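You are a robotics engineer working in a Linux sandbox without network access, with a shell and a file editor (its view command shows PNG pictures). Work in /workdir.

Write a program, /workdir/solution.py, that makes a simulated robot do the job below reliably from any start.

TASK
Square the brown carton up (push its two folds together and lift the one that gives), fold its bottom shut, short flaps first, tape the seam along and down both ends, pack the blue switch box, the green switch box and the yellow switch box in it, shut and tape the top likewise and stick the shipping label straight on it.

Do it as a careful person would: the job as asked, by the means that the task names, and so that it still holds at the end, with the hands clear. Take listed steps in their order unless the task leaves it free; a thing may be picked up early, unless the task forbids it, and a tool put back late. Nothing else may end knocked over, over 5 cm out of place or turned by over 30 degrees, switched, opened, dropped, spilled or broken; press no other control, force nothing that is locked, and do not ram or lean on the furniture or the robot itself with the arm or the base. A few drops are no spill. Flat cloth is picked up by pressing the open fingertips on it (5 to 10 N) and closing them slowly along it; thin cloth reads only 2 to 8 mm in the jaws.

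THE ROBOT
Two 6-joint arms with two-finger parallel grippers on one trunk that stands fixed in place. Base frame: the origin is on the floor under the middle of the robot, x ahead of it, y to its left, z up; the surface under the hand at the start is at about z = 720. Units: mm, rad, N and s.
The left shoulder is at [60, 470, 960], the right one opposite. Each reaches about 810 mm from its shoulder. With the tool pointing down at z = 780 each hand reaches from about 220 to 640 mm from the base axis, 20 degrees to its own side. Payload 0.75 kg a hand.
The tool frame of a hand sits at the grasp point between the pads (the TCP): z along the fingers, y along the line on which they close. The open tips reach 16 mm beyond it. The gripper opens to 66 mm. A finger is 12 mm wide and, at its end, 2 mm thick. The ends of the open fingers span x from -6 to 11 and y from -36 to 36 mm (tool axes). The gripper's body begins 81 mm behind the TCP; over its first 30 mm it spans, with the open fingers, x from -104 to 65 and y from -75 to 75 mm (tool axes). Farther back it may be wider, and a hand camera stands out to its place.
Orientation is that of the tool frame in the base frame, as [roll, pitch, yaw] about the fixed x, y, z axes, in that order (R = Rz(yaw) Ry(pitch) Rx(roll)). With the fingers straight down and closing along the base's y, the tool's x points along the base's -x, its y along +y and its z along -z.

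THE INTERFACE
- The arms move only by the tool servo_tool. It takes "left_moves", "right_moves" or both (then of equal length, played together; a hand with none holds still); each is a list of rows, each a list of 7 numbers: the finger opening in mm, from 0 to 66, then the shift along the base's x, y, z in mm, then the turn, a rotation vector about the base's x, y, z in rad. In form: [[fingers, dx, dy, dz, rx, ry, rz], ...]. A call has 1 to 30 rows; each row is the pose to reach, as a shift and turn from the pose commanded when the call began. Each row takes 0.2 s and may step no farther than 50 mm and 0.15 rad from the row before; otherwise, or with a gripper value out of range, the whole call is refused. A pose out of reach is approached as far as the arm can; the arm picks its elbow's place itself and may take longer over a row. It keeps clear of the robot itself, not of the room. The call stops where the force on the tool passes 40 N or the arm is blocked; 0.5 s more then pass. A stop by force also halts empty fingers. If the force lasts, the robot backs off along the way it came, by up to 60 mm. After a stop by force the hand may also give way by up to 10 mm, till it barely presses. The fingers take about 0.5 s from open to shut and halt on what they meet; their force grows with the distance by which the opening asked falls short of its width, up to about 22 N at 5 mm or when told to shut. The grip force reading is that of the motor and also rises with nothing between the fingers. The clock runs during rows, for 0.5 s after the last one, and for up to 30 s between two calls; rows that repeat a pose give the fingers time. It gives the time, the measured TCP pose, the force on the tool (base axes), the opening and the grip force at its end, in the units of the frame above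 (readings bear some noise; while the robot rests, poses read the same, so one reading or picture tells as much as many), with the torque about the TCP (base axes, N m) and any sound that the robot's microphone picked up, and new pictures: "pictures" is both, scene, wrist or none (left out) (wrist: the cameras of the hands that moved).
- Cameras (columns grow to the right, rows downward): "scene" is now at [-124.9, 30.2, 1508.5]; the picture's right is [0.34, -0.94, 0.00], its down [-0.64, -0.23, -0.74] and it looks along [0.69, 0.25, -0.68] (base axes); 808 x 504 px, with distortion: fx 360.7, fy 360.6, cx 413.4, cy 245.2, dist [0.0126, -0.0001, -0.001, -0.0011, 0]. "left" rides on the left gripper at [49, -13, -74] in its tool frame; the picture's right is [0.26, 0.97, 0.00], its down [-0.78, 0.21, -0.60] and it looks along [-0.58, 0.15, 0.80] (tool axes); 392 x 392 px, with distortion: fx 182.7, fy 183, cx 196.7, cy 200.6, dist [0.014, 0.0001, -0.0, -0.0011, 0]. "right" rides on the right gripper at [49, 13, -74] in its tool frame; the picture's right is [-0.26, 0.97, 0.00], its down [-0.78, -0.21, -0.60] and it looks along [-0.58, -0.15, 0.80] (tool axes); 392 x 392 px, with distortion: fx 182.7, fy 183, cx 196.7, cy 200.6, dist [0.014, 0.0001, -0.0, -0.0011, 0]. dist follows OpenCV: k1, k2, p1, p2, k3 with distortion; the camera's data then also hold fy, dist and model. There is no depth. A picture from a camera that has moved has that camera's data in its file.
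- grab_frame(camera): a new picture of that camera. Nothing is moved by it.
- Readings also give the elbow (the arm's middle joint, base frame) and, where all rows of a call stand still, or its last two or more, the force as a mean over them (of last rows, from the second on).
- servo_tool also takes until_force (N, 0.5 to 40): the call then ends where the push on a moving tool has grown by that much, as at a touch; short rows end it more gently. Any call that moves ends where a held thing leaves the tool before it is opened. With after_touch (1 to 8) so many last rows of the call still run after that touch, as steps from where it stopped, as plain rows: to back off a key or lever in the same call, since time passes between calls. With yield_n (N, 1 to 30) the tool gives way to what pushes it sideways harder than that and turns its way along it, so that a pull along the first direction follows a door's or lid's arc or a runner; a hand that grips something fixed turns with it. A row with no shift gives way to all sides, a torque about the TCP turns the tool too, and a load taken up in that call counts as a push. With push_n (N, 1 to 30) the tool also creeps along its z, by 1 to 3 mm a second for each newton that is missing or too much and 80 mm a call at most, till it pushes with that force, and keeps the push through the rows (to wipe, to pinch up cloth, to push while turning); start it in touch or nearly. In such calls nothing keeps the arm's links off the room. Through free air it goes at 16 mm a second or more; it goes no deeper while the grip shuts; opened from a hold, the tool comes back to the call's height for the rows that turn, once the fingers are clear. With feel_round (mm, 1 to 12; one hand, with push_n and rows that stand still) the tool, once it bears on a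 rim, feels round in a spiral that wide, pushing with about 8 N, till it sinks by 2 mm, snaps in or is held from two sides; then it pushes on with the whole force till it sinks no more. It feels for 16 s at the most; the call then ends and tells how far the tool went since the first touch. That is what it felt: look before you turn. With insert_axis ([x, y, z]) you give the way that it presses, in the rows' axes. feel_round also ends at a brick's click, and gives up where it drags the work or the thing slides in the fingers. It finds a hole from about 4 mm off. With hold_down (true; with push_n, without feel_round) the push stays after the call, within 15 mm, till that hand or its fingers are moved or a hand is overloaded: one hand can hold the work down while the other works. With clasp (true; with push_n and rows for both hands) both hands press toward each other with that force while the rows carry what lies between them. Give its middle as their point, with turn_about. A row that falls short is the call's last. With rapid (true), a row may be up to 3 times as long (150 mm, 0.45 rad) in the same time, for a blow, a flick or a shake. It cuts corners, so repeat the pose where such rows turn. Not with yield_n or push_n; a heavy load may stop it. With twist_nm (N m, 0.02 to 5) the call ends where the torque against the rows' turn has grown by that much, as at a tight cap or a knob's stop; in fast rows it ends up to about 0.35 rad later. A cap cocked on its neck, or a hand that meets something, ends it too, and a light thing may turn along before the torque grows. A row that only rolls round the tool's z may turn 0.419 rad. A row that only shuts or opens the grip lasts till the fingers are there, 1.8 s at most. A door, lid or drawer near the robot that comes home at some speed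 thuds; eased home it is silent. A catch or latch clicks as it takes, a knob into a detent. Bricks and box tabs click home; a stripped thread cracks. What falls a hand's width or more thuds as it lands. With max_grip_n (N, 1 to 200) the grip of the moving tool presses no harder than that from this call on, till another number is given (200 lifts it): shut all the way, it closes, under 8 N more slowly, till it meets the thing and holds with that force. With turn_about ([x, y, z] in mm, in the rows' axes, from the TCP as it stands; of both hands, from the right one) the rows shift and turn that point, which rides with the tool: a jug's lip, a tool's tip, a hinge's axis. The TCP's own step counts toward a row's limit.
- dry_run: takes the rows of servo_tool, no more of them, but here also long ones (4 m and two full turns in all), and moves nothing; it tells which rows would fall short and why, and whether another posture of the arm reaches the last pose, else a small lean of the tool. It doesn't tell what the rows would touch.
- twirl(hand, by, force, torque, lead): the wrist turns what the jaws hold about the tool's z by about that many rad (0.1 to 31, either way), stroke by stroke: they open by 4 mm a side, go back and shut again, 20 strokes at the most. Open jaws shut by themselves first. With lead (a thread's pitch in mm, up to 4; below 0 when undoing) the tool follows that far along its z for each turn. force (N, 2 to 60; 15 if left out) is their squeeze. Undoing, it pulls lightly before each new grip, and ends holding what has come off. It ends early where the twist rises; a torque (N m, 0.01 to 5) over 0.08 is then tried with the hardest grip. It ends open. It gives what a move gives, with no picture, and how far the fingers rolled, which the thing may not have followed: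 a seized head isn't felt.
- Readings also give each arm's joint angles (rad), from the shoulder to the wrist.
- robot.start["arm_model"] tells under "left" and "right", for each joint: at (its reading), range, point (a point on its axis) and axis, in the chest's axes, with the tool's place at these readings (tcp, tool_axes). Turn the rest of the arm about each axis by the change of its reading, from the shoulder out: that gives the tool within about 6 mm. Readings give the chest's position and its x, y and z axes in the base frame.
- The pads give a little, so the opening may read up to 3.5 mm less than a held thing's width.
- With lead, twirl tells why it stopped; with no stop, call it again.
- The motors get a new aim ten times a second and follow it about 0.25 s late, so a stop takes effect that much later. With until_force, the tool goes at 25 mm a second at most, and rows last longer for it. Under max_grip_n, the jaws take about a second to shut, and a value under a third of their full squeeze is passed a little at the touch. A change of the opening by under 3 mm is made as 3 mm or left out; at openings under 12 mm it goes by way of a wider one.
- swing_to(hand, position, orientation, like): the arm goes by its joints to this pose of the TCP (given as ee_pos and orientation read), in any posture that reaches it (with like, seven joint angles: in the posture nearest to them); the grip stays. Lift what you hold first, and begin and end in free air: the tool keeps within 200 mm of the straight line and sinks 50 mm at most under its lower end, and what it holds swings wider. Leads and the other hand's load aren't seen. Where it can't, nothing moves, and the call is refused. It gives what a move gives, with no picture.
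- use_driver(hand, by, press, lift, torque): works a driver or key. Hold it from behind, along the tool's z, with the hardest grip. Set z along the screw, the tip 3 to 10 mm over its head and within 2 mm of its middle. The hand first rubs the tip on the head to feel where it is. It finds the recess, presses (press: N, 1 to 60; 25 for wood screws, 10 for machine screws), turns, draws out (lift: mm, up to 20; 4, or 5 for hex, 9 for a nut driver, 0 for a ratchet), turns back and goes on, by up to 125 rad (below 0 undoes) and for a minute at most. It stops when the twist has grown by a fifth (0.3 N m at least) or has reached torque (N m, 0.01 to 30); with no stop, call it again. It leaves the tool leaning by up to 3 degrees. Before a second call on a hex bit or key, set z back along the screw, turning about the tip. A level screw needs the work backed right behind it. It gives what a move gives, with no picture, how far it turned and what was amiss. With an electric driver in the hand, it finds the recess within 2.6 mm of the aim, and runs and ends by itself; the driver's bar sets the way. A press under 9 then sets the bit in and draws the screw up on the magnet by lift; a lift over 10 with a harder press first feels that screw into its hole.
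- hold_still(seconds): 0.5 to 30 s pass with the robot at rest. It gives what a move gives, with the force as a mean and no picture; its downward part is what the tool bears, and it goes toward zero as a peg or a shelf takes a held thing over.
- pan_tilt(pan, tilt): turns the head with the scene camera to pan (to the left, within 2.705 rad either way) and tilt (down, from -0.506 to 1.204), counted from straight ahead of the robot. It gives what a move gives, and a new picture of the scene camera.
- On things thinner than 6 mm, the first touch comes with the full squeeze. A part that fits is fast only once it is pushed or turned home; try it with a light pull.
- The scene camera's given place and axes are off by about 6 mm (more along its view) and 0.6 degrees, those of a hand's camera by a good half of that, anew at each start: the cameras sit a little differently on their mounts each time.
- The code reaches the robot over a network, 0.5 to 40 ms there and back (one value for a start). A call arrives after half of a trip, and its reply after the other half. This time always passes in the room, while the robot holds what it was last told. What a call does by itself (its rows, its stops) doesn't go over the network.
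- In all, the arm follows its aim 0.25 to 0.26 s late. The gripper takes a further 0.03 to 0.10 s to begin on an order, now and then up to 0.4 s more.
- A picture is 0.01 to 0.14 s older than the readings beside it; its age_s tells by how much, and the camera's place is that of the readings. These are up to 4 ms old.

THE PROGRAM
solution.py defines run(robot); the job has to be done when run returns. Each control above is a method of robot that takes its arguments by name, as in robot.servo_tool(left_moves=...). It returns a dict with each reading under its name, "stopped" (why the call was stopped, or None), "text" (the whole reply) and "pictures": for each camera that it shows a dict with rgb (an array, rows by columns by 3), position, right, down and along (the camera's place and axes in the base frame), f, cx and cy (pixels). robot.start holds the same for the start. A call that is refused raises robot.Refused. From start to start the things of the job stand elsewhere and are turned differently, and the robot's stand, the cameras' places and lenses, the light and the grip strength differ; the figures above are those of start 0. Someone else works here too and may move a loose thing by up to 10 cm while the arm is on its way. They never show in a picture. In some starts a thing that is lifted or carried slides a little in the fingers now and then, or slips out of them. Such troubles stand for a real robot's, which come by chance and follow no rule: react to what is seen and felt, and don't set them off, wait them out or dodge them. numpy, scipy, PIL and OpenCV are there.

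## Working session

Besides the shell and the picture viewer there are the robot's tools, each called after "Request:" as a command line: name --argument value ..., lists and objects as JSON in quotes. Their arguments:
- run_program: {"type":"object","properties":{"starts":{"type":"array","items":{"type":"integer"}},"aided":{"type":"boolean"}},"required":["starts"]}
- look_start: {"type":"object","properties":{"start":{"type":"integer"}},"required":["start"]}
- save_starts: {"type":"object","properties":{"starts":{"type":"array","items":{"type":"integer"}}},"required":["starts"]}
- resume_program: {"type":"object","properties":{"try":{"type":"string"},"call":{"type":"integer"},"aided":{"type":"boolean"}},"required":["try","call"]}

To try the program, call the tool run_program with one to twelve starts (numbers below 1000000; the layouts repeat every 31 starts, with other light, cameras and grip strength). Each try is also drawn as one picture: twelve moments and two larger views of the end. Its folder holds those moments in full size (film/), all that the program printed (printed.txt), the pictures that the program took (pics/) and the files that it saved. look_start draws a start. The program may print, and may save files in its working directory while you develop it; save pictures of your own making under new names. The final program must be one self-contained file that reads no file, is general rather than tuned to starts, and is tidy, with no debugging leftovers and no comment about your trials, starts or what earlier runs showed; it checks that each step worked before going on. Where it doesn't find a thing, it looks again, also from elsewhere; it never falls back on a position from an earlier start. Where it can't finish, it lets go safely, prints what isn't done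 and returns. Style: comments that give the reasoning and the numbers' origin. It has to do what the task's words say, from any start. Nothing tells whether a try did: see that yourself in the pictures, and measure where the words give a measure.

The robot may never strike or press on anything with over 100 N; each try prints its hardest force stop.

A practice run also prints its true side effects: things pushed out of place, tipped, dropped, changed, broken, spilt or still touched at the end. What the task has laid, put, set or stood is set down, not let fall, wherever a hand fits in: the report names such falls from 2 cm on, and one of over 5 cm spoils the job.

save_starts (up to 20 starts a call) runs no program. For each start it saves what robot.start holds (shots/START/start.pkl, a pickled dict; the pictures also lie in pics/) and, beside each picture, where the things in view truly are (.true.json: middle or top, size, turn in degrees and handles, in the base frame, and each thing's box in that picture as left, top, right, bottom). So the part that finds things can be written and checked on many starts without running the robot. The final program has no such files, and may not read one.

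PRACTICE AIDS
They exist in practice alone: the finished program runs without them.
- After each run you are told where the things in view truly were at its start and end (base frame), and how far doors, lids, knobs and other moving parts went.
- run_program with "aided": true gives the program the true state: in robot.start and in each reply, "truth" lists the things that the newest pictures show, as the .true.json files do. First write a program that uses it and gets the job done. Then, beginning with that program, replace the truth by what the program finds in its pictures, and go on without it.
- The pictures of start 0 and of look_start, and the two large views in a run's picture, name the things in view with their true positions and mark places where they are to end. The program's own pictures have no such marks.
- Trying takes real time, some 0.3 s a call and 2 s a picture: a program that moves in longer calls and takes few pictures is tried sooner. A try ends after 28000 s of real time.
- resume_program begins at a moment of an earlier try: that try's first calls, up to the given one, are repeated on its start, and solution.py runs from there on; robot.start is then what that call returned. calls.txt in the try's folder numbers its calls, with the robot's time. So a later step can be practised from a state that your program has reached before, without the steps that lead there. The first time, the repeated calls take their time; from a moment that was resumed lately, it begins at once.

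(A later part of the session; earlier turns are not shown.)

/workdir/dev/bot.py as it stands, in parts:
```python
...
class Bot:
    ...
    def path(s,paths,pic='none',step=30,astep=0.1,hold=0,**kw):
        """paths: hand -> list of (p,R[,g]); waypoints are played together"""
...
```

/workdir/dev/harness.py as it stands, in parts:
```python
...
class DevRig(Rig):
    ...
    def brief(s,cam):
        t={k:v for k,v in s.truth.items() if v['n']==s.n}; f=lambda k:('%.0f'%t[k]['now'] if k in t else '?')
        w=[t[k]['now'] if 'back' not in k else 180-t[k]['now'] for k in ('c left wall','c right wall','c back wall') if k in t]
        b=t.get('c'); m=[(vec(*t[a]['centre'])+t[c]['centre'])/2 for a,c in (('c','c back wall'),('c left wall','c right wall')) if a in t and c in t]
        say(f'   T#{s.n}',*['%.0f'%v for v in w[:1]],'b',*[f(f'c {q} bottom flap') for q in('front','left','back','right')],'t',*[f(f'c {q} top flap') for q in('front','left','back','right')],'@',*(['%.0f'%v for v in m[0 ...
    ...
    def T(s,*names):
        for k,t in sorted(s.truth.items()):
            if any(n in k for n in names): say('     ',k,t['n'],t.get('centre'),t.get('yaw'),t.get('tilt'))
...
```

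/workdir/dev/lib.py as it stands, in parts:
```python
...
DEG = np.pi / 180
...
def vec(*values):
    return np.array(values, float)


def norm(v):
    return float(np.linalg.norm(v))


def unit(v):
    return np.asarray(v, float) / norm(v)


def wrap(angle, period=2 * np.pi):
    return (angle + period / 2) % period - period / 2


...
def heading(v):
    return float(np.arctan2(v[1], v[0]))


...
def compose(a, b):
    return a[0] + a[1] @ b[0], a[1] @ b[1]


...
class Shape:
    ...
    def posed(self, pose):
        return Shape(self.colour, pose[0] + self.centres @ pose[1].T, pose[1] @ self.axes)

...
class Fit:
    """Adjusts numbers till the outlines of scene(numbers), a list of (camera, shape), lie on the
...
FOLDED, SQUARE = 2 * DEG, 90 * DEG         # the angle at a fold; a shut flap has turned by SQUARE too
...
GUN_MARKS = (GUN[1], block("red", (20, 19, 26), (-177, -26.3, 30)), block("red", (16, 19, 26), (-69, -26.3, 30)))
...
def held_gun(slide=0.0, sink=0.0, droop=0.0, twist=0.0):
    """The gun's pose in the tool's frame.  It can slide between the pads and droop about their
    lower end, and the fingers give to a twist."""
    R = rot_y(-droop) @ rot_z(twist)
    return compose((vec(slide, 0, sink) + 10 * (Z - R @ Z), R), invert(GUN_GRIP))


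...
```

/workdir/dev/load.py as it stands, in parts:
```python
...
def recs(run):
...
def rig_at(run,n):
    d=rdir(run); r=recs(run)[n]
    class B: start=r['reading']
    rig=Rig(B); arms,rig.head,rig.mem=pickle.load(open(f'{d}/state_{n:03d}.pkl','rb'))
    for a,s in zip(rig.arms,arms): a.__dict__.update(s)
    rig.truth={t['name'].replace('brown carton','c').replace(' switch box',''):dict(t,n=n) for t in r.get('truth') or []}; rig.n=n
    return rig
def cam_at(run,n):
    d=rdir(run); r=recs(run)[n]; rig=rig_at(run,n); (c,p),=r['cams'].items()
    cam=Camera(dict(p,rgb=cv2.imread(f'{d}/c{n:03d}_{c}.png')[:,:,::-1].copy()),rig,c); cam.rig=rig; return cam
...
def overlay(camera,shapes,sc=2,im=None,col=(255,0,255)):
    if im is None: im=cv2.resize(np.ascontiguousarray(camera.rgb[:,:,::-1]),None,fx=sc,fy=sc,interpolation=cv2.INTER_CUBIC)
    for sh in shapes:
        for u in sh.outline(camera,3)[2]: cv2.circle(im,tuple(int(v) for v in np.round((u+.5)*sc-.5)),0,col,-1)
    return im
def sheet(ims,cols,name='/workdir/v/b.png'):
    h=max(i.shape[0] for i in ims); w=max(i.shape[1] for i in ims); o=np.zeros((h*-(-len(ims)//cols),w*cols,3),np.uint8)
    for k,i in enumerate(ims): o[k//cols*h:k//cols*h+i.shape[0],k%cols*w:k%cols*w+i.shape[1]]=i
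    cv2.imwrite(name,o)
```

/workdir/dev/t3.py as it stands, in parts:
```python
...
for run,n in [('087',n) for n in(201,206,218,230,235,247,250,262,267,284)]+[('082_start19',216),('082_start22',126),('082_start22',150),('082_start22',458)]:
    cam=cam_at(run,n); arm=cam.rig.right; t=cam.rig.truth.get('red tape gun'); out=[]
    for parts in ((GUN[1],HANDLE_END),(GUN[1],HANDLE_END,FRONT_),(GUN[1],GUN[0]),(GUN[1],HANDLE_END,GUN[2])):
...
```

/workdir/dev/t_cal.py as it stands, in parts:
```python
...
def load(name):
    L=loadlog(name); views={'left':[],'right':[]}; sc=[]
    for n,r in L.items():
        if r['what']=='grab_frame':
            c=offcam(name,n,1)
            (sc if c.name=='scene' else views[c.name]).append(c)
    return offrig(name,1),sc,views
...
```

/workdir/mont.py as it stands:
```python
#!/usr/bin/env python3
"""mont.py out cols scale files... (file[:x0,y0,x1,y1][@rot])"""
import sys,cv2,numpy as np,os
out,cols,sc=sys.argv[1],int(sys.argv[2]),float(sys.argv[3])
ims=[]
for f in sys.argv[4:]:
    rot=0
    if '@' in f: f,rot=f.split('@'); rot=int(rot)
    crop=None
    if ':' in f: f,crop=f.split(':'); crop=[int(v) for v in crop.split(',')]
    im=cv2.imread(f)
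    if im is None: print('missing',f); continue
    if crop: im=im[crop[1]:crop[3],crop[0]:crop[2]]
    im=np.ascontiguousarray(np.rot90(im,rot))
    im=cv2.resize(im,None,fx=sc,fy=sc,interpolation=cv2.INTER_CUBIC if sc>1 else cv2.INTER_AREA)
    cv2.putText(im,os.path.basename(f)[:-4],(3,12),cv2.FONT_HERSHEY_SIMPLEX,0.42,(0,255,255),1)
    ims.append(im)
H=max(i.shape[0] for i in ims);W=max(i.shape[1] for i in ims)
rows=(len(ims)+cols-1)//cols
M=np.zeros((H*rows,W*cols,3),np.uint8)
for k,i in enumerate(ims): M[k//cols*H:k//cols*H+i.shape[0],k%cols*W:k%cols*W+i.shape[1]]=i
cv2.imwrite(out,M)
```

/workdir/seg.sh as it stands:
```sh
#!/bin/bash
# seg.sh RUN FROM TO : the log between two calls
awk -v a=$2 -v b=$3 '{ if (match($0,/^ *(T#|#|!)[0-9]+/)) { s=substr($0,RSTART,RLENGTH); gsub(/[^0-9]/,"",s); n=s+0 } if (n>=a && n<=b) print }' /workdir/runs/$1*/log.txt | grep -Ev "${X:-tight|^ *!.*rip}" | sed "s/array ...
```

View /workdir/v/a.png

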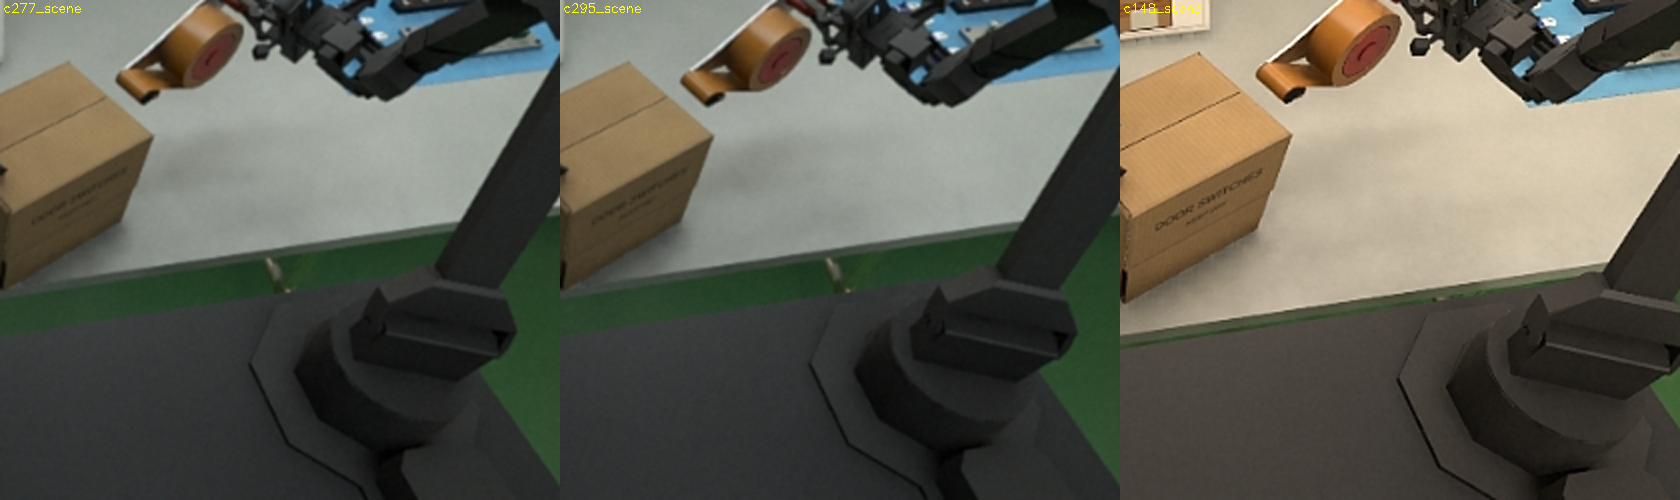

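```bash
cd /workdir; ls runs/092_start31/c1[45]*; ./seg.sh 092_start31 148 165 | grep -v "^ *T#" | head -40;  python3 mont.py v/a.png 4 1.2 runs/092_start66/c282_right.png runs/092_start66/c286_right.png runs/092_start31/c153_right.png runs/092_start31/c157_right.png; tail -20 runs/092_start66/calls.txt | cut -c1-200
```

```text
runs/092_start31/c140_right.png
runs/092_start31/c144_right.png
runs/092_start31/c147_right.png
runs/092_start31/c148_scene.png
runs/092_start31/c151_right.png
runs/092_start31/c153_right.png
runs/092_start31/c155_right.png
runs/092_start31/c157_right.png
 refit [ 413.5 -207.9 -66.7] 0.8559670781893004
#149 _pass.run_tape R 553 -493 885 e 0 -1 1 a1 F 2 -1 -8 w22 | 
#150 run_tape.roll L 388 -149 911 e -0 -2 2 a1 F -2 2 20 w66 | R 549 -486 885 e -0 -2 1 a1 F 3 -4 -8 w22 | 
 gun [ 4.2 -3.8 -0. 2.3] 42
 (125.5, -42.0, 72) [125.6 -3.8 -39.7] [ 4.7 1.3 -7.6] [r]
#152 run_tape.roll L 388 -149 911 e -0 -1 2 a1 F -2 2 21 w66 | R 550 -485 887 e 0 1 2 a0 F 3 -4 -7 w22 | 
 gun [ 4. -4.6 -0.1 2.4] 39
 (125.5, -42.0, 72) [125.1 -1.8 -40.8] [ 4.5 1.3 -6.9] [r]
#154 run_tape.roll L 388 -149 911 e -0 -1 2 a1 F -1 1 20 w66 | R 551 -484 904 e -0 1 1 a1 F 4 -5 -9 w22 | 
 gun [ 3.8 -4.4 -0.1 2.2] 40
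 (125.5, -25, 72) [125.3 0.1 -27.9] [ 5.9 1.4 -9. ] [rr]
#156 run_tape.roll L 388 -149 911 e -0 -1 2 a1 F 0 0 20 w66 | R 551 -485 927 e -0 0 2 a1 F 5 -4 -8 w22 | 
 gun [ 3.9 -3.7 0. 1.4] 39
 (125.5, -2, 72) [125.9 1.3 -7.2] [ 5.8 2.8 -8.1] [rrr]
#158 run_tape.roll L 387 -148 910 e -0 -1 1 a1 F 2 -2 22 w66 | R 537 -453 1025 e -0 4 1 a1 F 3 -1 -6 w22 | 
 (125.5, 15.75, 45) [121.5 -0.8 17.6] [ 2.2 2.1 -6.4] [rrr]
#159 run_tape.roll L 387 -148 910 e -0 -1 1 a1 F 2 -2 22 w66 | R 491 -351 1097 e -1 -0 2 a0 F 2 -1 -7 w22 | 
 (103.5, 16.75, 8) [103.8 0. 18.9] [ 1.6 1.5 -6.6] [rrr]
#160 run_tape.roll L 387 -148 910 e -1 -1 1 a1 F 0 -2 22 w66 | R 472 -308 1100 e -2 0 0 a1 F 2 0 0 w22 | 
 (98.5, 13.75, -5) [95.1 -2.4 14.2] [0.3 1.9 0.5] [rrrr]
#161 run_tape.roll L 387 -148 910 e -1 -1 1 a1 F -1 1 21 w66 | R 429 -205 1101 e -0 1 -0 a1 F -1 -3 5 w22 | 
 (0, 13.75, -9) [-2.6 0.5 13.3] [ 2.8 -2. 5.1] [rrrrrr]
 gun [ 6.4 -1.2 -5.4 1.3] 40
#163 _pass.run_tape L 435 -104 915 e 2 2 0 a0 F 1 -0 1 w0 | 
#164 _pass.run_tape L 433 -107 911 e 0 -1 1 a1 F -0 -0 20 w0 | 
#165 run_tape.roll L 433 -107 911 e 0 -1 2 a1 F -2 1 21 w0 | R 394 -131 1102 e -1 2 -2 a1 F -0 -3 3 w22 | 
 (-70, 13.75, -12) [-74.4 -0.8 11.4] [ 2.7 -1.7 2.8] [rr]
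365 686.5 s servo_tool
366 688.1 s servo_tool
367 688.8 s swing_to
368 689.8 s servo_tool
369 691.0 s servo_tool
370 692.1 s servo_tool
371 693.5 s servo_tool
372 694.2 s swing_to
373 694.2 s grab_frame
374 700.2 s servo_tool
375 702.4 s servo_tool
376 702.4 s grab_frame
377 707.2 s servo_tool
378 708.6 s servo_tool
379 709.5 s servo_tool
380 711.1 s servo_tool
381 711.1 s grab_frame
382 717.5 s servo_tool
383 722.8 s servo_tool
384 722.8 s grab_frame
```

View /workdir/v/a.png

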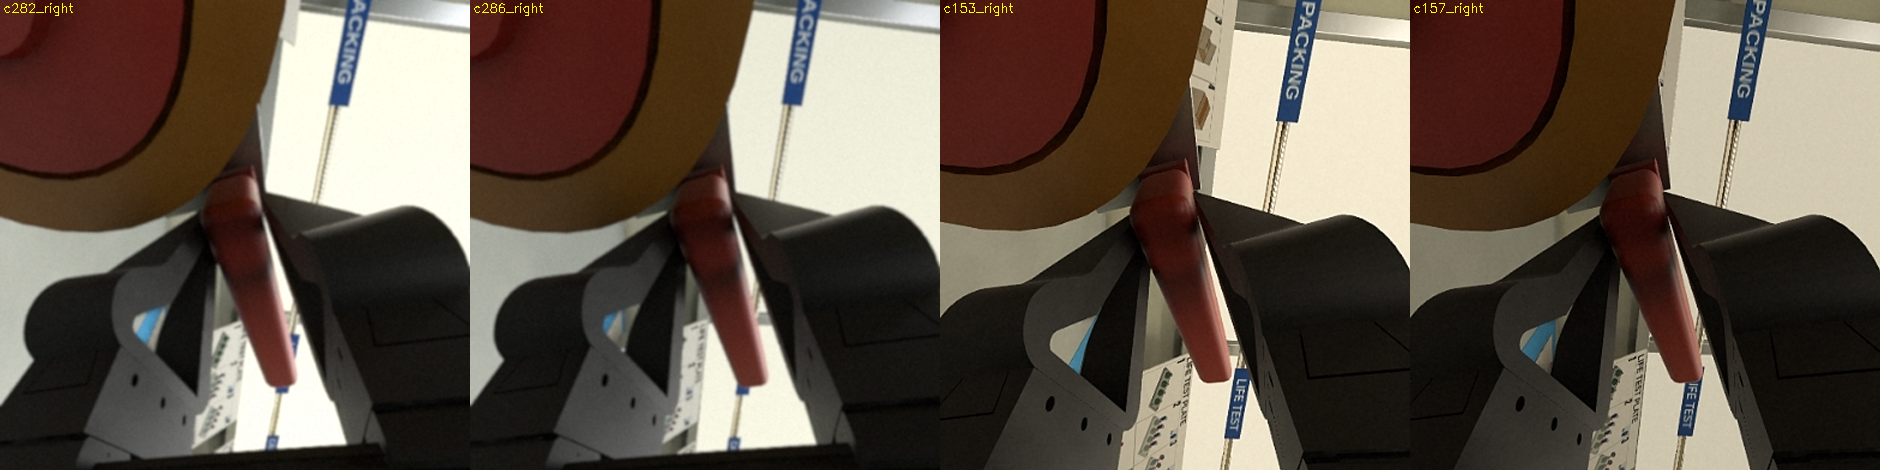

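```bash
cd /workdir/dev; cat > lat.py <<'E'
from load import *
import sys
for run in sys.argv[1:]:
    R=recs(run); out=[]; last=None
    for n,r in R.items():
        if r['what']=='grab_frame' and r.get('truth'):
            t={x['name'].replace('brown carton','c'):x for x in r['truth']}
            if 'c' in t and 'c back wall' in t:
                last=((vec(*t['c']['centre'])+t['c back wall']['centre'])/2, t['c']['yaw'])
                d=vec(*t['c back wall']['centre'])-t['c']['centre']; last=(last[0],unit(d*(1,1,0)))
            if 'roll.gun_in' in r['where'] or 'run_tape.gun_in' in r['where']:
                if 'red tape gun' in t and last:
                    g=t['red tape gun']; m,y=last
                    rig=rig_at(run,n); p,Q=rig.right.pose
                    out.append(f"{n}:{(vec(*g['centre'])-m)@y:.0f}/{(p+Q@rig.right.point-m)@y:.0f}/{wrap(g['yaw']*DEG-heading(y)-SQUARE,np.pi)/DEG:.0f}{'r'*str(R[n-1].get('heard') or '').count('rip')}")
    print(run,' '.join(out[:24]))
E
python3 lat.py 092_start66 092_start31 092_start63 091_start34 091_start43 091_start48 082_start22 090_start19
```

```text
092_start66 280:0/3/-8 282:-2/4/-9 284:-0/3/-8 286:1/3/-8 298:4/1/-8 300:3/6/-9 302:2/7/-9 304:-0/1/-9 316:2/1/-9 318:2/6/-9 320:3/4/-9 322:3/4/-9 334:5/5/-9 336:1/6/-10 338:2/2/-9 340:2/4/-9 352:1/2/-8 354:-0/2/-9 356:1/2/-9 358:3/3/-9
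092_start31 151:-2/4/-1r 153:-1/6/-2 155:0/8/-2r 157:0/9/-2r 162:1/-5/8rr 170:3/22/6 172:4/15/0r 174:1/6/-1r 176:3/7/0r
092_start63 150:-1/16/-7 152:-1/4/-2r 154:-2/4/-2r 156:-2/5/-2r 161:1/-7/3rr 169:3/11/5 171:7/11/1r 173:4/4/-0r 175:3/3/1r
091_start34 194:-7/3/-1r 196:-6/6/-1 198:-7/1/-1r 200:-3/9/0r 205:-3/8/-5rr 213:1/-5/-2 215:8/10/-1 217:7/9/-1 219:5/4/-1r 457:-3/-14/-0 459:-2/-11/1r 461:-3/-10/1 463:-2/-8/1r 468:4/-4/-9rr 476:8/7/-0r 478:3/-3/-0 480:5/-1/1 482:6/0/1r
091_start43 221:-17/-5/-1 223:-14/4/-2r 225:-13/1/-1r 227:-12/7/-2r 232:-7/7/-8rr 240:-3/7/-4r 242:-2/2/-4 244:-2/7/-3 246:-2/5/-4r 465:2/-12/2 467:1/-11/3r 469:2/-9/3r 471:1/-8/4r 476:6/-6/-11rr 484:12/8/-1 486:8/1/0r 488:9/2/1r 490:8/-5/1r
091_start48 160:-2/-6/-0r 162:-2/-6/-0 164:-1/-1/-0r 166:-3/-7/1 171:2/-3/-1rr 179:2/-8/-1 181:3/-8/-0 183:3/-2/-0r 185:1/-6/-0r 230:-0/-7/0r 232:1/-4/0 234:1/-5/0r 236:1/-5/0r 241:3/-2/-1rr 249:2/-9/-1 251:3/-4/0 253:3/-4/0r 255:2/-5/0r
082_start22 126:-7/15/-1 183:-3/12/-1 458:-6/-16/1 514:-6/-17/1
090_start19 /workdir/dev/lib.py:29: RuntimeWarning: invalid value encountered in divide
  return np.asarray(v, float) / norm(v)
```

```bash
cd /workdir; grep -E "^ *gun \[" runs/092_start63/log.txt | head -12; cat src/c_vision.py
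```

```text
      gun [ 2.  -0.9  2.6 -0.9] 59
      gun [ 6.  -0.  -4.6  1.3] 59
      gun [ 3.6 -2.5  0.9  0.6] 56
      gun [ 2.8 -1.9  1.   0.7] 54
      gun [ 2.9 -2.   1.1  0.8] 53
      gun [ 2.6 -1.3  1.4  0.5] 51
      gun [ 4.5  0.9 -3.4  0.1] 52
      gun [ 2.8 -4.9  0.3  1. ] 54
      gun [ 2.7 -2.7  0.9  0.9] 58
      gun [ 2.  -2.9  0.8  0.9] 56
      gun [ 2.5 -3.1  0.6  0.8] 54
      gun [ 2.1 -1.5  1.6  0.5] 61
# ----------------------------------------------------------------------------------------------
# Seeing.  Things are sets of blocks of known size; their outlines are fitted to colour edges.
# ----------------------------------------------------------------------------------------------
# Colour as (log R/G, log G/B), which shading hardly changes, and its spread over lights and cameras.
HUES = {"carton": ((0.22, 0.37), 0.13), "blue": ((-0.62, -0.68), 0.38), "green": ((-0.95, 0.62), 0.42),
        "yellow": ((0.22, 1.3), 0.5), "red": ((1.0, 0.12), 0.38), "roll": ((0.42, 0.72), 0.2)}


class Camera:
    """A picture and where it was taken from."""

    def __init__(self, picture, rig, name):
        self.name, self.rgb, self.maps = name, picture["rgb"], {}
        self.focal, self.centre = vec(picture["f"], picture["fy"]), vec(picture["cx"], picture["cy"])
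        self.lens = np.array(picture["dist"], float)
        u, _, v = np.linalg.svd(np.column_stack([picture["right"], picture["down"], picture["along"]]))
        self.given = (np.array(picture["position"], float), u @ v)
        if name == "scene":
            self.place(rig.head)
        else:
            arm = getattr(rig, name)
            self.joints = arm.read()
            self.in_tool = compose(invert(forward(name, self.joints)), self.given)
            self.place(arm.mount, arm.offset)

    def place(self, error, offset=None):
        """Put the camera where these errors of its mount and of the arm's joints have it."""
        p, R = self.given if offset is None else self.in_tool
        self.p, self.R = p + error[:3], from_rotvec(error[3:]) @ R
        if offset is not None:
            self.p, self.R = compose(forward(self.name, self.joints + offset), (self.p, self.R))
        return self

    def _distort(self, xy):
        x, y, (k1, k2, p1, p2, k3) = xy[..., 0], xy[..., 1], self.lens
        r2 = np.minimum(x * x + y * y, 9)
        gain = 1 + r2 * (k1 + r2 * (k2 + r2 * k3))
        return np.stack([x * gain + 2 * p1 * x * y + p2 * (r2 + 2 * x * x),
                         y * gain + 2 * p2 * x * y + p1 * (r2 + 2 * y * y)], -1)

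    def project(self, points):
        local = (np.asarray(points, float) - self.p) @ self.R
        return self._distort(local[..., :2] / np.maximum(local[..., 2:], 1e-3)) * self.focal + self.centre

    def rays(self, pixels):
        wanted = (np.asarray(pixels, float) - self.centre) / self.focal
        xy = wanted
        for _ in range(4):
            xy = xy + wanted - self._distort(xy)
        return np.concatenate([xy, np.ones_like(xy[..., :1])], -1) @ self.R.T

    def shows(self, pixels, rim=3):
        size = vec(*self.rgb.shape[1::-1])
        return ((pixels >= rim) & (pixels <= size - 1 - rim)).all(-1)

    def map(self, name):
        """Brightness ("light"), or how like a named colour each pixel is, from 0 to 1."""
        if name not in self.maps:
            if name == "light":
                result = self.rgb.max(2)
            elif name == "white":          # measured against the brightest patches in view
                light = cv2.GaussianBlur(self.rgb.min(2).astype(np.float32), (0, 0), 0.6)
                result = np.clip(light / np.percentile(light, 90), 0, 1.2)
            elif name == "votes":          # for brown or against; black, the robot in the way, has none
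                result = (2 * np.clip(1.3 * self.map("carton"), 0, 1) - 1) * (self.map("light") > 80)
            elif name == "hue":
                logs = np.log(cv2.GaussianBlur(self.rgb.astype(np.float32), (0, 0), 0.6) + 8)
                result = logs[..., :2] - logs[..., 1:]
            else:
                hue, spread = HUES[name]
                away = self.map("hue") - np.float32(hue)
                if name == "yellow":           # only too little blue sets it apart from brown
                    away = np.dstack([2.5 * away[..., 0], np.minimum(away[..., 1], 0)])
                result = np.clip(1.2 - np.linalg.norm(away, axis=-1) / (2 * spread), 0, 1)
            self.maps[name] = result.astype(np.float32)
        return self.maps[name]

    def sample(self, name, pixels):
        pixels = np.clip(pixels, -10, 2000).astype(np.float32)
        flat = pixels.ndim == 2
        values = cv2.remap(self.map(name), pixels[None] if flat else pixels, None, cv2.INTER_LINEAR)
        return values[0] if flat else values

    def at(self, name, points):
        return self.sample(name, self.project(points))


class Shape:
    """Blocks of one colour: centres, and axes as columns that are half a side long."""

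    def __init__(self, colour, centres, axes):
        self.colour, self.centres, self.axes = colour, np.array(centres, float), np.array(axes, float)

    def posed(self, pose):
        return Shape(self.colour, pose[0] + self.centres @ pose[1].T, pose[1] @ self.axes)

    def points(self, block, local):
        return self.centres[block] + np.einsum("nij,nj->ni", self.axes[block], local)

    def depth(self, origin, rays):
        """How far along each ray the shape is met; infinite where it is missed."""
        back = np.linalg.inv(self.axes)
        start = np.einsum("nij,nj->ni", back, origin - self.centres)
        way = np.einsum("nij,mj->mni", back, rays)
        way = np.where(np.abs(way) < 1e-12, 1e-12, way)
        a, b = (-1 - start) / way, (1 - start) / way
        enter, leave = np.minimum(a, b).max(-1), np.maximum(a, b).min(-1)
        return np.where((enter < leave) & (enter > 0), enter, np.inf).min(1)

    def distance(self, points):
        """From each point to the nearest block; below 0 inside it."""
        half = np.linalg.norm(self.axes, axis=1)
        local = np.einsum("nij,...ni->...nj", self.axes / half[:, None], points[..., None, :] - self.centres)
        beyond = np.abs(local) - half
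        return (np.linalg.norm(np.maximum(beyond, 0), axis=-1) + np.minimum(beyond.max(-1), 0)).min(-1)

    def outline(self, camera, spacing=8.0):
        """Points of the outline in the picture: their block, place in it, pixel and outward normal."""
        blocks, places, tangents = [], [], []
        eyes = np.linalg.solve(self.axes, (camera.p - self.centres)[..., None])[..., 0]
        for n, eye in enumerate(eyes):
            for k, i, j in ((0, 1, 2), (1, 2, 0), (2, 0, 1)):
                half = norm(self.axes[n][:, k])
                count = int(2 * half / spacing)
                for si, sj in ((1, 1), (1, -1), (-1, 1), (-1, -1)):
                    if count and (si * eye[i] > 1) != (sj * eye[j] > 1):
                        local = np.empty((count, 3))
                        local[:, k], local[:, i], local[:, j] = (np.arange(count) + 0.5) / count * 2 - 1, si, sj
                        blocks += [n] * count
                        places.append(local)
                        tangents.append(np.tile(self.axes[n][:, k] / half, (count, 1)))
        blocks, places = np.array(blocks), np.vstack(places)
        points = self.points(blocks, places)
        pixels = camera.project(points)
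        normals = (camera.project(points + np.vstack(tangents)) - pixels)[:, ::-1] * (1, -1)
        inward = camera.project(points + 0.01 * (self.centres[blocks] - points)) - pixels
        normals *= (-np.sign((inward * normals).sum(1)) / (np.linalg.norm(normals, axis=1) + 1e-9))[:, None]
        keep = ((points - camera.p) @ camera.R[:, 2] > 20) & camera.shows(pixels)
        for out in (0.15, 2.5):            # an edge with more of the shape just beyond it shows no contrast
            keep[keep] = np.isinf(self.depth(camera.p, camera.rays(pixels[keep] + out * normals[keep])))
        return blocks[keep], places[keep], pixels[keep], normals[keep]


def block(colour, size, centre=(0, 0, 0)):
    return Shape(colour, [centre], [np.diag(size) / 2])


def joined(*shapes):
    return Shape("all", np.vstack([s.centres for s in shapes]), np.vstack([s.axes for s in shapes]))


def find_edges(camera, colour, pixels, normals, reach):
    """Along each normal, where the colour ends.  Ends against black are the arms in the way."""
    steps = np.arange(-reach - 3, reach + 3.01, 0.5)
    line = pixels[:, None] + normals[:, None] * steps[None, :, None]
    light, shown = camera.sample("light", line), camera.shows(line, 0)
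    kernel = np.float32([[0.4, 0.6, 0.8, 1, 1, 1, 0, -1, -1, -1, -0.8, -0.6, -0.4]]) / 4.8
    drop = cv2.filter2D(camera.sample(colour, line), -1, kernel)[:, 6:-6]
    drop = drop * shown[:, 12:] * shown[:, :-12]
    if colour != "red":            # the red parts of the gun are rimmed with black
        drop = drop * (light[:, 12:] > np.maximum(0.5 * light[:, :-12], 45))
    steps = steps[6:-6]
    best = np.argmax(drop * (1 - 0.4 * (steps / reach) ** 2), 1)
    inner, row = np.clip(best, 1, len(steps) - 2), np.arange(len(best))
    a, b, c = drop[row, inner - 1], drop[row, inner], drop[row, inner + 1]
    fine = np.clip(0.5 * (a - c) / np.minimum(a - 2 * b + c, -1e-6), -1, 1)
    return steps[inner] + 0.5 * fine, (b > 0.25) & (best == inner) & (a > 0) & (c > 0)


class Fit:
    """Adjusts numbers till the outlines of scene(numbers), a list of (camera, shape), lie on the
    pictures' edges.  `spread` is how far each number may well be from `prior`."""

    def __init__(self, scene, start, spread, reaches=(16, 10, 6, 4, 3), prior=None, spacing=8.0):
        x, spread = np.array(start, float), np.array(spread, float)
        prior = x.copy() if prior is None else np.array(prior, float)
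        for reach in reaches:
            matches, self.expected = [], 0
            for camera, shape in scene(x):
                blocks, places, pixels, normals = shape.outline(camera, spacing)
                if len(pixels):
                    self.expected += len(pixels)
                    away, found = find_edges(camera, shape.colour, pixels, normals, reach)
                    pixels = pixels + normals * away[:, None]
                    blocks, places, pixels, normals = blocks[found], places[found], pixels[found], normals[found]
                matches.append((blocks, places, pixels, normals))

            def misses(numbers):
                return np.concatenate([((camera.project(shape.points(b, local)) - pixels) * normals).sum(1)
                                       for (camera, shape), (b, local, pixels, normals) in zip(scene(numbers), matches)])

            miss = misses(x)
            slope = np.stack([(misses(x + step * 1e-3) - miss) * 1e3 for step in np.diag(spread)], 1)
            scale, change = max(reach / 5, 0.6), np.zeros(len(x))
            for round_ in range(8):        # false matches fade out by their weights
                weight = (1 + ((miss + slope @ change) / (scale * (3 if round_ < 2 else 1.5))) ** 2) ** -2 / (2 * scale) ** 2
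                normal = slope.T @ (slope * weight[:, None]) + np.eye(len(x))
                change = -np.linalg.solve(normal, slope.T @ (weight * miss) + (x - prior) / spread)
            x = x + change * spread
        self.x, self.matches = x, matches
        self.doubt = np.sqrt(np.diag(np.linalg.inv(normal))) * spread
        self.misses = miss + slope @ change
        self.hits = int((np.abs(self.misses) < 1.2).sum())
        self.share = self.hits / max(self.expected, 1)
        scene(x)
```

```bash
cd /workdir/dev; cat > g2.py <<'E'
from load import *
ims=[]
for run,n in (('092_start66',276),('092_start66',282),('092_start63',146),('092_start63',150),('092_start63',152)):
    if not recs(run)[n]['cams'] or 'right' not in recs(run)[n]['cams']: print('no',run,n); continue
    cam=cam_at(run,n); arm=cam.rig.right
    def scene(x): return [(cam, part.posed(compose(arm.pose, held_gun(*x)))) for part in GUN_MARKS]
    res=[]
    for g in ((0,0,0,0),(3,-3,0.03,0),(6,0,-0.08,0),(0,0,0.3,0)):
        for reaches in ((40,28,20,15,15),(12,8,5,4,4)):
            f=Fit(scene,g,(8,4,0.15,0.07),reaches,spacing=3); res.append(f); print(run,n,g,reaches,f.x/(1,1,DEG,DEG),(np.abs(f.misses)<2.5).sum(),f.doubt/(1,1,DEG,DEG),[len(m[0]) for m in f.matches])
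    im=overlay(cam,[s for _,s in scene(res[0].x)],2)
    for m in res[0].matches:
        for u in m[2]: cv2.circle(im,tuple(int(v) for v in np.round((u+.5)*2-.5)),2,(0,255,0),-1)
    im=overlay(cam,[s for _,s in scene((2.5,-3,0.03,0.02))],2,im,(255,255,0))
    ims.append(im[:700,:600])
sheet(ims,3)
E
python3 g2.py
```

```text
092_start66 276 (0, 0, 0, 0) (40, 28, 20, 15, 15) [ 6.  -1.4 -4.9  2.3] 49 [1.2 1.6 1.9 0.6] [16, 25, 27]
092_start66 276 (0, 0, 0, 0) (12, 8, 5, 4, 4) [ 6.7 -1.2 -5.7  2.5] 50 [0.4 0.6 0.6 0.2] [16, 22, 22]
092_start66 276 (3, -3, 0.03, 0) (40, 28, 20, 15, 15) [ 1.8 -3.3  2.   0.8] 41 [0.9 1.6 1.3 0.7] [18, 22, 29]
092_start66 276 (3, -3, 0.03, 0) (12, 8, 5, 4, 4) [ 1.5 -1.9  3.  -0.3] 44 [0.3 0.5 0.5 0.3] [19, 13, 20]
092_start66 276 (6, 0, -0.08, 0) (40, 28, 20, 15, 15) [ 6.5 -1.3 -5.4  2.5] 48 [1.2 1.6 1.9 0.6] [16, 25, 27]
092_start66 276 (6, 0, -0.08, 0) (12, 8, 5, 4, 4) [ 6.7 -1.2 -5.7  2.5] 50 [0.4 0.5 0.6 0.2] [16, 23, 22]
092_start66 276 (0, 0, 0.3, 0) (40, 28, 20, 15, 15) [ 1.6 -2.1  2.7  0.3] 46 [0.8 1.6 1.3 0.7] [18, 22, 28]
092_start66 276 (0, 0, 0.3, 0) (12, 8, 5, 4, 4) [ 1.1  0.1  4.3 -0.3] 40 [0.3 1.  0.6 0.3] [14, 13, 21]
092_start66 282 (0, 0, 0, 0) (40, 28, 20, 15, 15) [ 0.4 -2.   2.9  1.2] 58 [0.7 1.5 1.  0.5] [18, 33, 32]
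092_start66 282 (0, 0, 0, 0) (12, 8, 5, 4, 4) [ 0.6 -3.2  2.7  1.5] 57 [0.2 0.6 0.3 0.2] [18, 26, 25]
092_start66 282 (3, -3, 0.03, 0) (40, 28, 20, 15, 15) [ 0.6 -2.7  2.7  1.3] 55 [0.7 1.5 1.  0.5] [18, 33, 31]
092_start66 282 (3, -3, 0.03, 0) (12, 8, 5, 4, 4) [ 0.6 -3.4  2.6  1.6] 56 [0.2 0.6 0.3 0.2] [17, 26, 25]
092_start66 282 (6, 0, -0.08, 0) (40, 28, 20, 15, 15) [ 5.1  1.  -4.7  2.1] 52 [1.1 1.6 1.7 0.6] [17, 28, 30]
092_start66 282 (6, 0, -0.08, 0) (12, 8, 5, 4, 4) [ 5.2  1.1 -5.   2.1] 52 [0.4 0.5 0.6 0.2] [16, 24, 26]
092_start66 282 (0, 0, 0.3, 0) (40, 28, 20, 15, 15) [ 0.2 -1.8  3.3  1.1] 59 [0.7 1.5 1.  0.6] [18, 33, 32]
092_start66 282 (0, 0, 0.3, 0) (12, 8, 5, 4, 4) [ 0.7 -3.3  2.7  1.6] 58 [0.3 0.5 0.3 0.2] [18, 26, 23]
092_start63 146 (0, 0, 0, 0) (40, 28, 20, 15, 15) [ 6.  -0.  -4.6  1.3] 59 [1.  1.5 1.7 0.6] [16, 28, 30]
092_start63 146 (0, 0, 0, 0) (12, 8, 5, 4, 4) [ 2.8 -3.3  0.9  1.1] 53 [0.3 0.6 0.3 0.2] [15, 26, 19]
092_start63 146 (3, -3, 0.03, 0) (40, 28, 20, 15, 15) [ 3.  -2.9  0.7  0.6] 49 [0.7 1.5 1.1 0.6] [16, 31, 29]
092_start63 146 (3, -3, 0.03, 0) (12, 8, 5, 4, 4) [ 3.1 -4.   0.6  1.1] 51 [0.2 0.6 0.3 0.2] [15, 26, 19]
092_start63 146 (6, 0, -0.08, 0) (40, 28, 20, 15, 15) [ 6.3 -0.  -5.   1.4] 57 [1.  1.5 1.7 0.6] [16, 28, 29]
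092_start63 146 (6, 0, -0.08, 0) (12, 8, 5, 4, 4) [ 6.3  0.7 -5.4  1.5] 56 [0.3 0.5 0.5 0.2] [15, 25, 26]
092_start63 146 (0, 0, 0.3, 0) (40, 28, 20, 15, 15) [ 2.7 -1.8  1.2  0.3] 54 [0.7 1.5 1.1 0.6] [17, 32, 29]
092_start63 146 (0, 0, 0.3, 0) (12, 8, 5, 4, 4) [ 2.9 -0.2  5.8  1.1] 35 [1.  1.1 3.9 0.2] [4, 19, 19]
092_start63 150 (0, 0, 0, 0) (40, 28, 20, 15, 15) [ 3.5 -2.4  1.1  0.5] 56 [0.7 1.4 1.  0.6] [17, 33, 31]
092_start63 150 (0, 0, 0, 0) (12, 8, 5, 4, 4) [ 3.9 -3.9  0.7  1.1] 52 [0.2 0.5 0.3 0.2] [16, 26, 22]
092_start63 150 (3, -3, 0.03, 0) (40, 28, 20, 15, 15) [ 3.6 -3.1  0.8  0.7] 55 [0.7 1.4 1.  0.6] [16, 33, 31]
092_start63 150 (3, -3, 0.03, 0) (12, 8, 5, 4, 4) [ 3.9 -4.1  0.7  1.2] 51 [0.2 0.5 0.3 0.2] [15, 26, 22]
092_start63 150 (6, 0, -0.08, 0) (40, 28, 20, 15, 15) [ 3.6 -2.5  0.9  0.6] 56 [0.7 1.4 1.  0.6] [17, 33, 32]
092_start63 150 (6, 0, -0.08, 0) (12, 8, 5, 4, 4) [ 7.2  0.9 -5.7  1.6] 56 [0.4 0.5 0.6 0.2] [15, 25, 24]
092_start63 150 (0, 0, 0.3, 0) (40, 28, 20, 15, 15) [ 3.3 -2.1  1.4  0.4] 56 [0.7 1.4 1.  0.6] [17, 33, 31]
092_start63 150 (0, 0, 0.3, 0) (12, 8, 5, 4, 4) [ 4.  -0.5  2.7  1.1] 46 [0.3 1.1 0.7 0.2] [6, 27, 20]
092_start63 152 (0, 0, 0, 0) (40, 28, 20, 15, 15) [ 2.7 -1.8  1.2  0.6] 54 [0.7 1.5 1.  0.6] [17, 33, 31]
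092_start63 152 (0, 0, 0, 0) (12, 8, 5, 4, 4) [ 3.  -3.3  0.8  1.2] 53 [0.2 0.6 0.3 0.2] [14, 26, 23]
092_start63 152 (3, -3, 0.03, 0) (40, 28, 20, 15, 15) [ 2.8 -2.4  1.   0.8] 53 [0.7 1.4 1.  0.6] [17, 33, 31]
092_start63 152 (3, -3, 0.03, 0) (12, 8, 5, 4, 4) [ 3.  -3.5  0.7  1.3] 51 [0.2 0.6 0.3 0.2] [14, 26, 23]
092_start63 152 (6, 0, -0.08, 0) (40, 28, 20, 15, 15) [ 2.8 -1.9  1.   0.7] 54 [0.7 1.5 1.  0.6] [17, 33, 31]
092_start63 152 (6, 0, -0.08, 0) (12, 8, 5, 4, 4) [ 6.6  1.7 -5.9  1.6] 52 [0.4 0.5 0.6 0.2] [16, 26, 24]
092_start63 152 (0, 0, 0.3, 0) (40, 28, 20, 15, 15) [ 2.4 -1.4  1.6  0.6] 53 [0.7 1.5 1.  0.6] [17, 33, 31]
092_start63 152 (0, 0, 0.3, 0) (12, 8, 5, 4, 4) [3.3 0.  2.8 1.2] 47 [0.3 1.2 0.7 0.2] [7, 26, 22]
```

View /workdir/v/b.png

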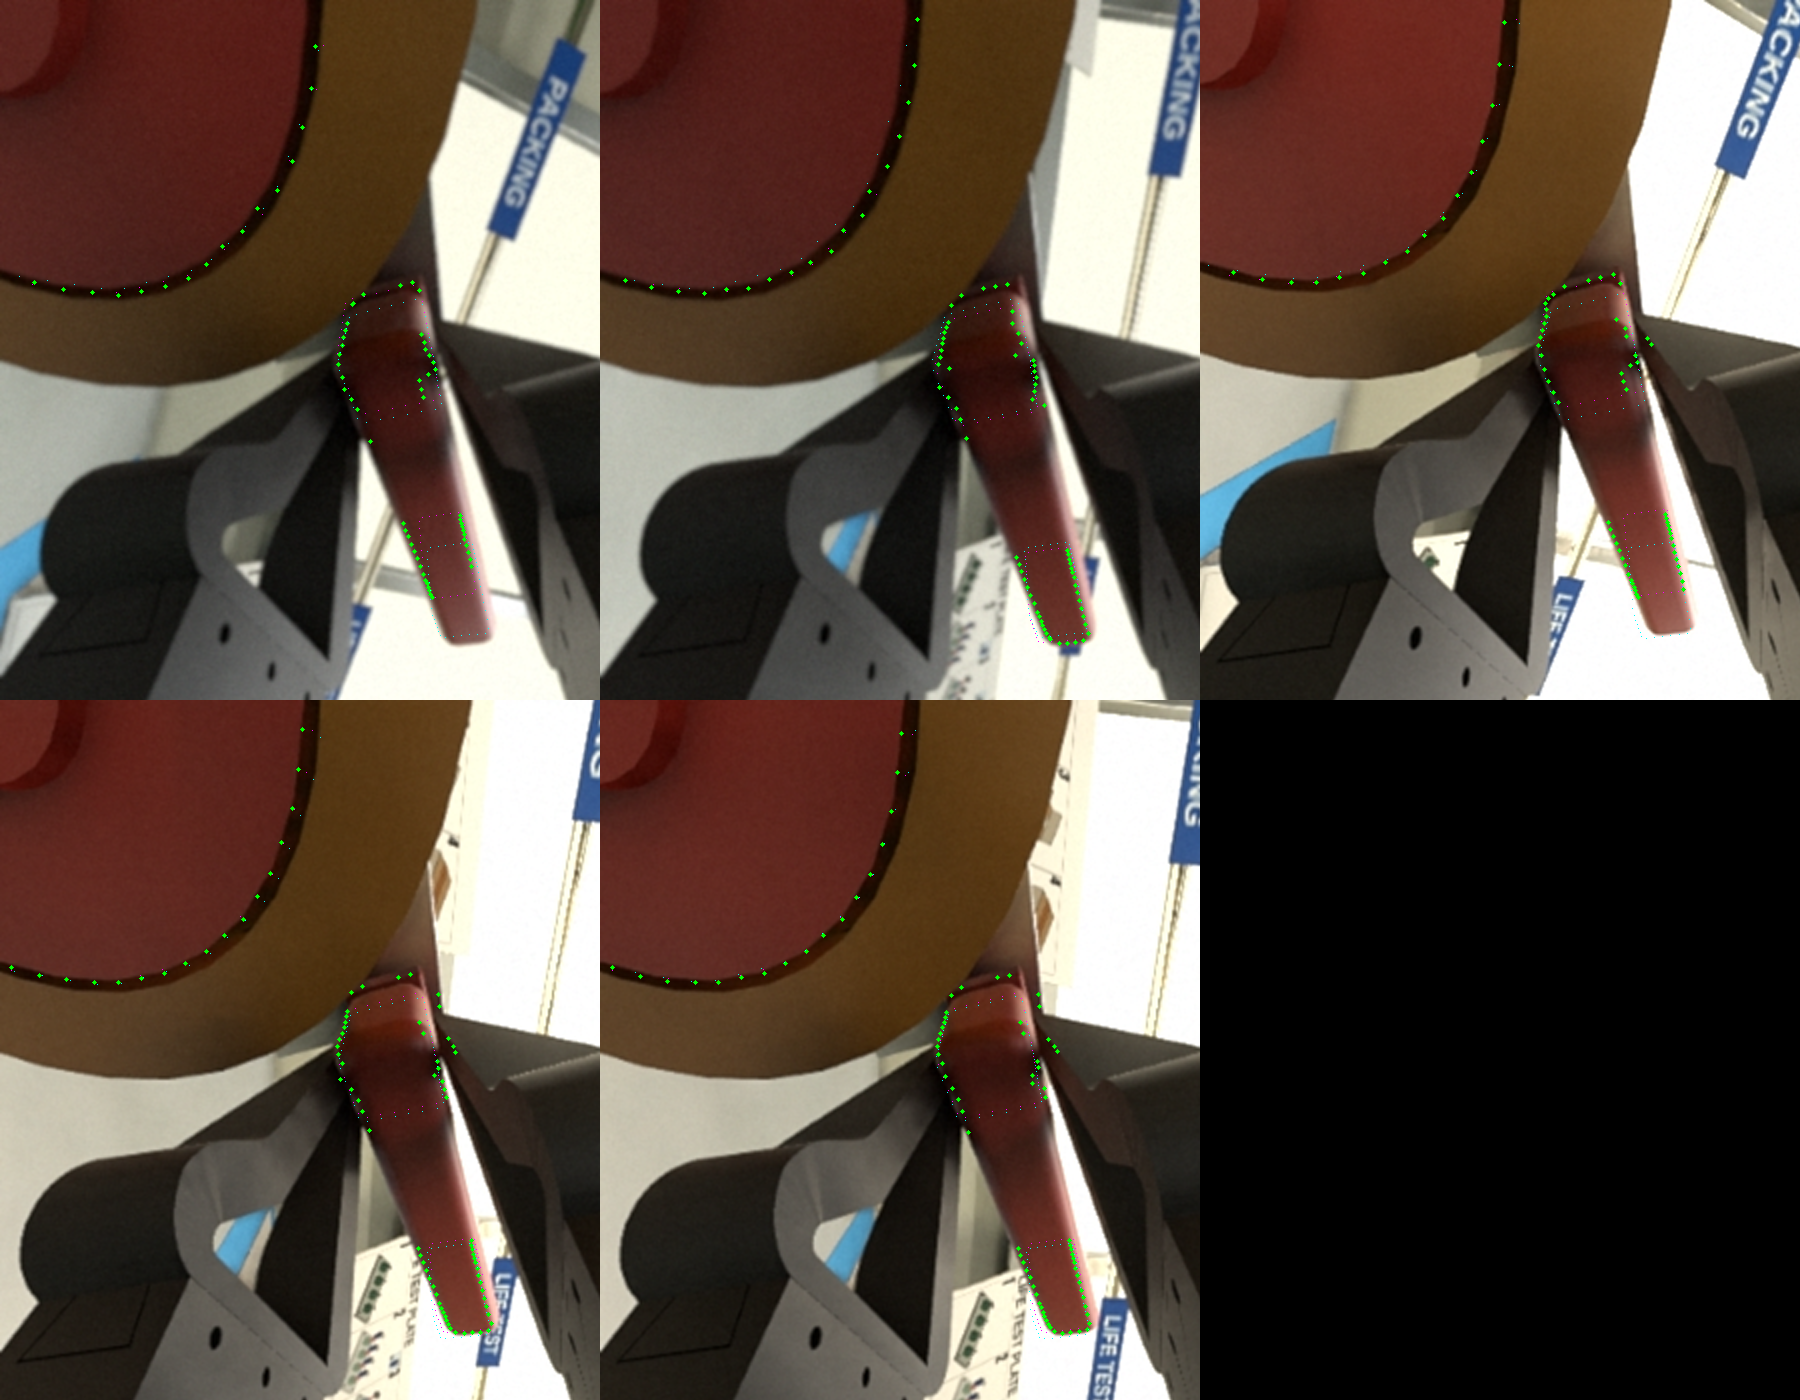

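```bash
cd /workdir/dev; cat guntest.py; python3 -c "
import pickle; d=pickle.load(open('guns.pkl','rb')); print(type(d),len(d))"
```

```text
SPY=()
def main(rig,job):
    arm=job.right
    truth=lambda: rig.truth['red tape gun']
    P=job.places['gun']
    for x,z,tilt in VARS:
        cam=rig.look('right'); P=Fit(lambda x: [(cam, part.posed(on_bench(x))) for part in GUN],P,(6,6,.1),(16,10,6,4,3),spacing=5).x
        grip=(vec(x,-26.3,z),rot_y(tilt*DEG)@aim(0,90,180))
        g=compose(on_bench(P),grip); out=[]; b=-14*level(P[2]); c0=vec(*truth()['centre'])
        try: job.move({arm:[raised(g,50*Z+b),raised(g,b)]},80,max_grip_n=200)
        except Failed as e: say('no',x,z,tilt,e); continue
        rig.grip(arm,27,rest=1); job.move({arm:[g]},25,rest=1)
        out.append(((vec(*truth()['centre'])-c0)@level(P[2])).round(1))
        rig.look('right')
        for f in (200,17):
            rig.grip(arm,0,rest=4,max_grip_n=f); hold_gun(arm,invert(grip))
            job.move({arm:[raised(g,50)]},40,rest=1); out.append((round(rig.reading['right_gripper_force']),truth()['tilt']))
            rig.call('hold_still',seconds=3); out.append(truth()['tilt']); t=truth()['tilt']
            if f==200: rig.look('right')
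            job.move({arm:[raised(g,1)]},40,rest=1); job.let_go(arm,27.)
            if t>10: break
        say('RES',x,z,tilt,out)
        job.move({arm:[raised(g,b)]},50); rig.grip(arm,46.)
        job.move({arm:[raised(g,50*Z+b),raised(compose(on_bench(P),GUN_GRIP),50)]},100,max_grip_n=200)
VARS=[(-62,24,-15),(-57,23,0),(-60,24,-8),(-64,24,-22)]
<class 'dict'> 15
```

```bash
cd /workdir/dev; cat > g3.py <<'E'
from load import *
from scipy.optimize import least_squares
import os
data=[]
for d in sorted(glob.glob('/workdir/runs/*')):
    run=os.path.basename(d)
    if int(run[:3])<86 or not os.path.exists(d+'/log.pkl'): continue
    for n,r in recs(run).items():
        if r['what']=='grab_frame' and 'gun_in_hand' in r['where']:
            t=[x for x in r.get('truth') or [] if x['name']=='red tape gun']
            if not t or not os.path.exists(f'{d}/state_{n:03d}.pkl'): continue
            t=t[0]; rig=rig_at(run,n); pose=rig.right.pose
            def res(x):
                p,R=compose(pose,held_gun(*x)); c=p+R@vec(-40,-6,29)
                hx=norm(R[:2,0])
                return np.r_[(c-t['centre'])/4, wrap(heading(R[:,0])-t['yaw']*DEG)*hx/DEG/0.7,(np.arccos(R[2,2])/DEG-t['tilt'])/0.7, x[0]/30,(x[1]+2)/2,x[2]/2,(x[3]-0.02)/0.02]
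            s=min((least_squares(res,(0,0,d0,0),x_scale=(5,3,.1,.02)) for d0 in (0,0.6)),key=lambda s:s.cost)
            sd=np.sqrt(np.diag(np.linalg.inv(s.jac.T@s.jac)))
            data.append((run,n,r['where'],s.x,sd))
pickle.dump(data,open('gunset.pkl','wb')); print(len(data))
import collections
for run in sorted({d[0] for d in data}):
    print(run,' '.join(f"{n}:{x[0]:.0f}/{x[2]/DEG:.0f}{'?' if sd[2]>1.5*DEG else ''}" for r,n,w,x,sd in data if r==run)[:330])
E
python3 g3.py
```

```text
202
087_start19 201:-8/53 206:8/13 212:9/10 218:9/8 230:20/9 235:21/1 247:34/2 250:33/-0 262:47/-1 267:46/5 284:61/-0
088_start19 221:9/8 227:11/8 234:11/9 241:9/8 245:12/8 264:11/7
089_start19 223:9/8 266:12/7
090_start19 201:-11/48 205:3/3 209:2/3 211:2/4 213:2/4 215:2/4 220:5/3 228:3/3 230:4/1 232:4/1 234:4/2 239:4/2 243:-9/54
091_start31 153:0/4 156:9/5 160:9/4 162:9/5 164:10/5 166:10/7 172:13/19 177:13/-1 181:14/1 183:14/5 185:15/7 187:14/7 193:12/22 198:14/-2 202:14/0 204:15/3 206:15/6 208:14/7 214:13/19 219:14/-2 223:14/0 225:14/2 227:15/6 229:15/9 235:13/36 240:15/-3 244:14/0 246:15/4 248:15/7 250:14/7 265:12/23 269:5/24
091_start34 186:-3/53 190:5/2 194:6/3 196:6/3 198:7/3 200:6/2 205:7/1 213:8/2 215:8/1 217:10/1 219:9/2 224:9/2 228:-1/53 448:-4/53 453:6/3 457:6/3 459:6/3 461:7/4 463:6/5 468:9/5 476:11/4 478:13/3 480:13/4 482:14/3 487:14/3 490:-0/54
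091_start43 214:-4/1 217:4/1 221:4/1 223:3/1 225:3/0 227:3/1 232:7/-0 240:9/-1 242:10/-1 244:10/-0 246:10/-1 251:9/-0 255:-3/-0? 458:-3/1 461:4/1 465:4/1 467:5/1 469:4/1 471:4/0 476:7/0 484:11/-0 486:10/-1 488:11/-1 490:10/-1 495:10/-1 498:-3/0?
091_start48 153:13/1 156:5/2 160:5/2 162:4/2 164:4/2 166:5/2 171:7/2 179:8/1 181:8/2 183:9/1 185:8/2 190:8/2 194:13/2 223:11/1 226:3/-0 230:3/0 232:3/0 234:3/0 236:3/0 241:5/0 249:6/-0 251:6/0 253:6/0 255:6/0 260:7/0 264:11/1 504:-46/65 506:44/4
092_start31 144:-0/1 147:9/1 151:11/1 153:10/2 155:10/1 157:11/1 162:8/1 170:7/1 172:8/1 174:7/1 176:8/1 181:8/1 185:0/2
092_start63 142:1/2 146:8/2 150:8/2 152:7/2 154:8/2 156:7/2 161:5/2 169:3/2 171:4/2 173:4/1 175:3/2 180:4/2 183:1/3
092_start66 272:6/51 276:11/2 280:11/2 282:10/3 284:11/2 286:11/2 292:7/2 294:11/2 298:11/2 300:11/2 302:11/2 304:11/3 310:6/2 312:11/2 316:10/3 318:11/2 320:10/3 322:10/2 328:6/2 330:11/2 334:10/3 336:11/3 338:10/3 340:10/2 346:6/2 348:14/2 352:16/2 354:16/3 356:17/3 358:17/2 373:12/2 376:11/50
```

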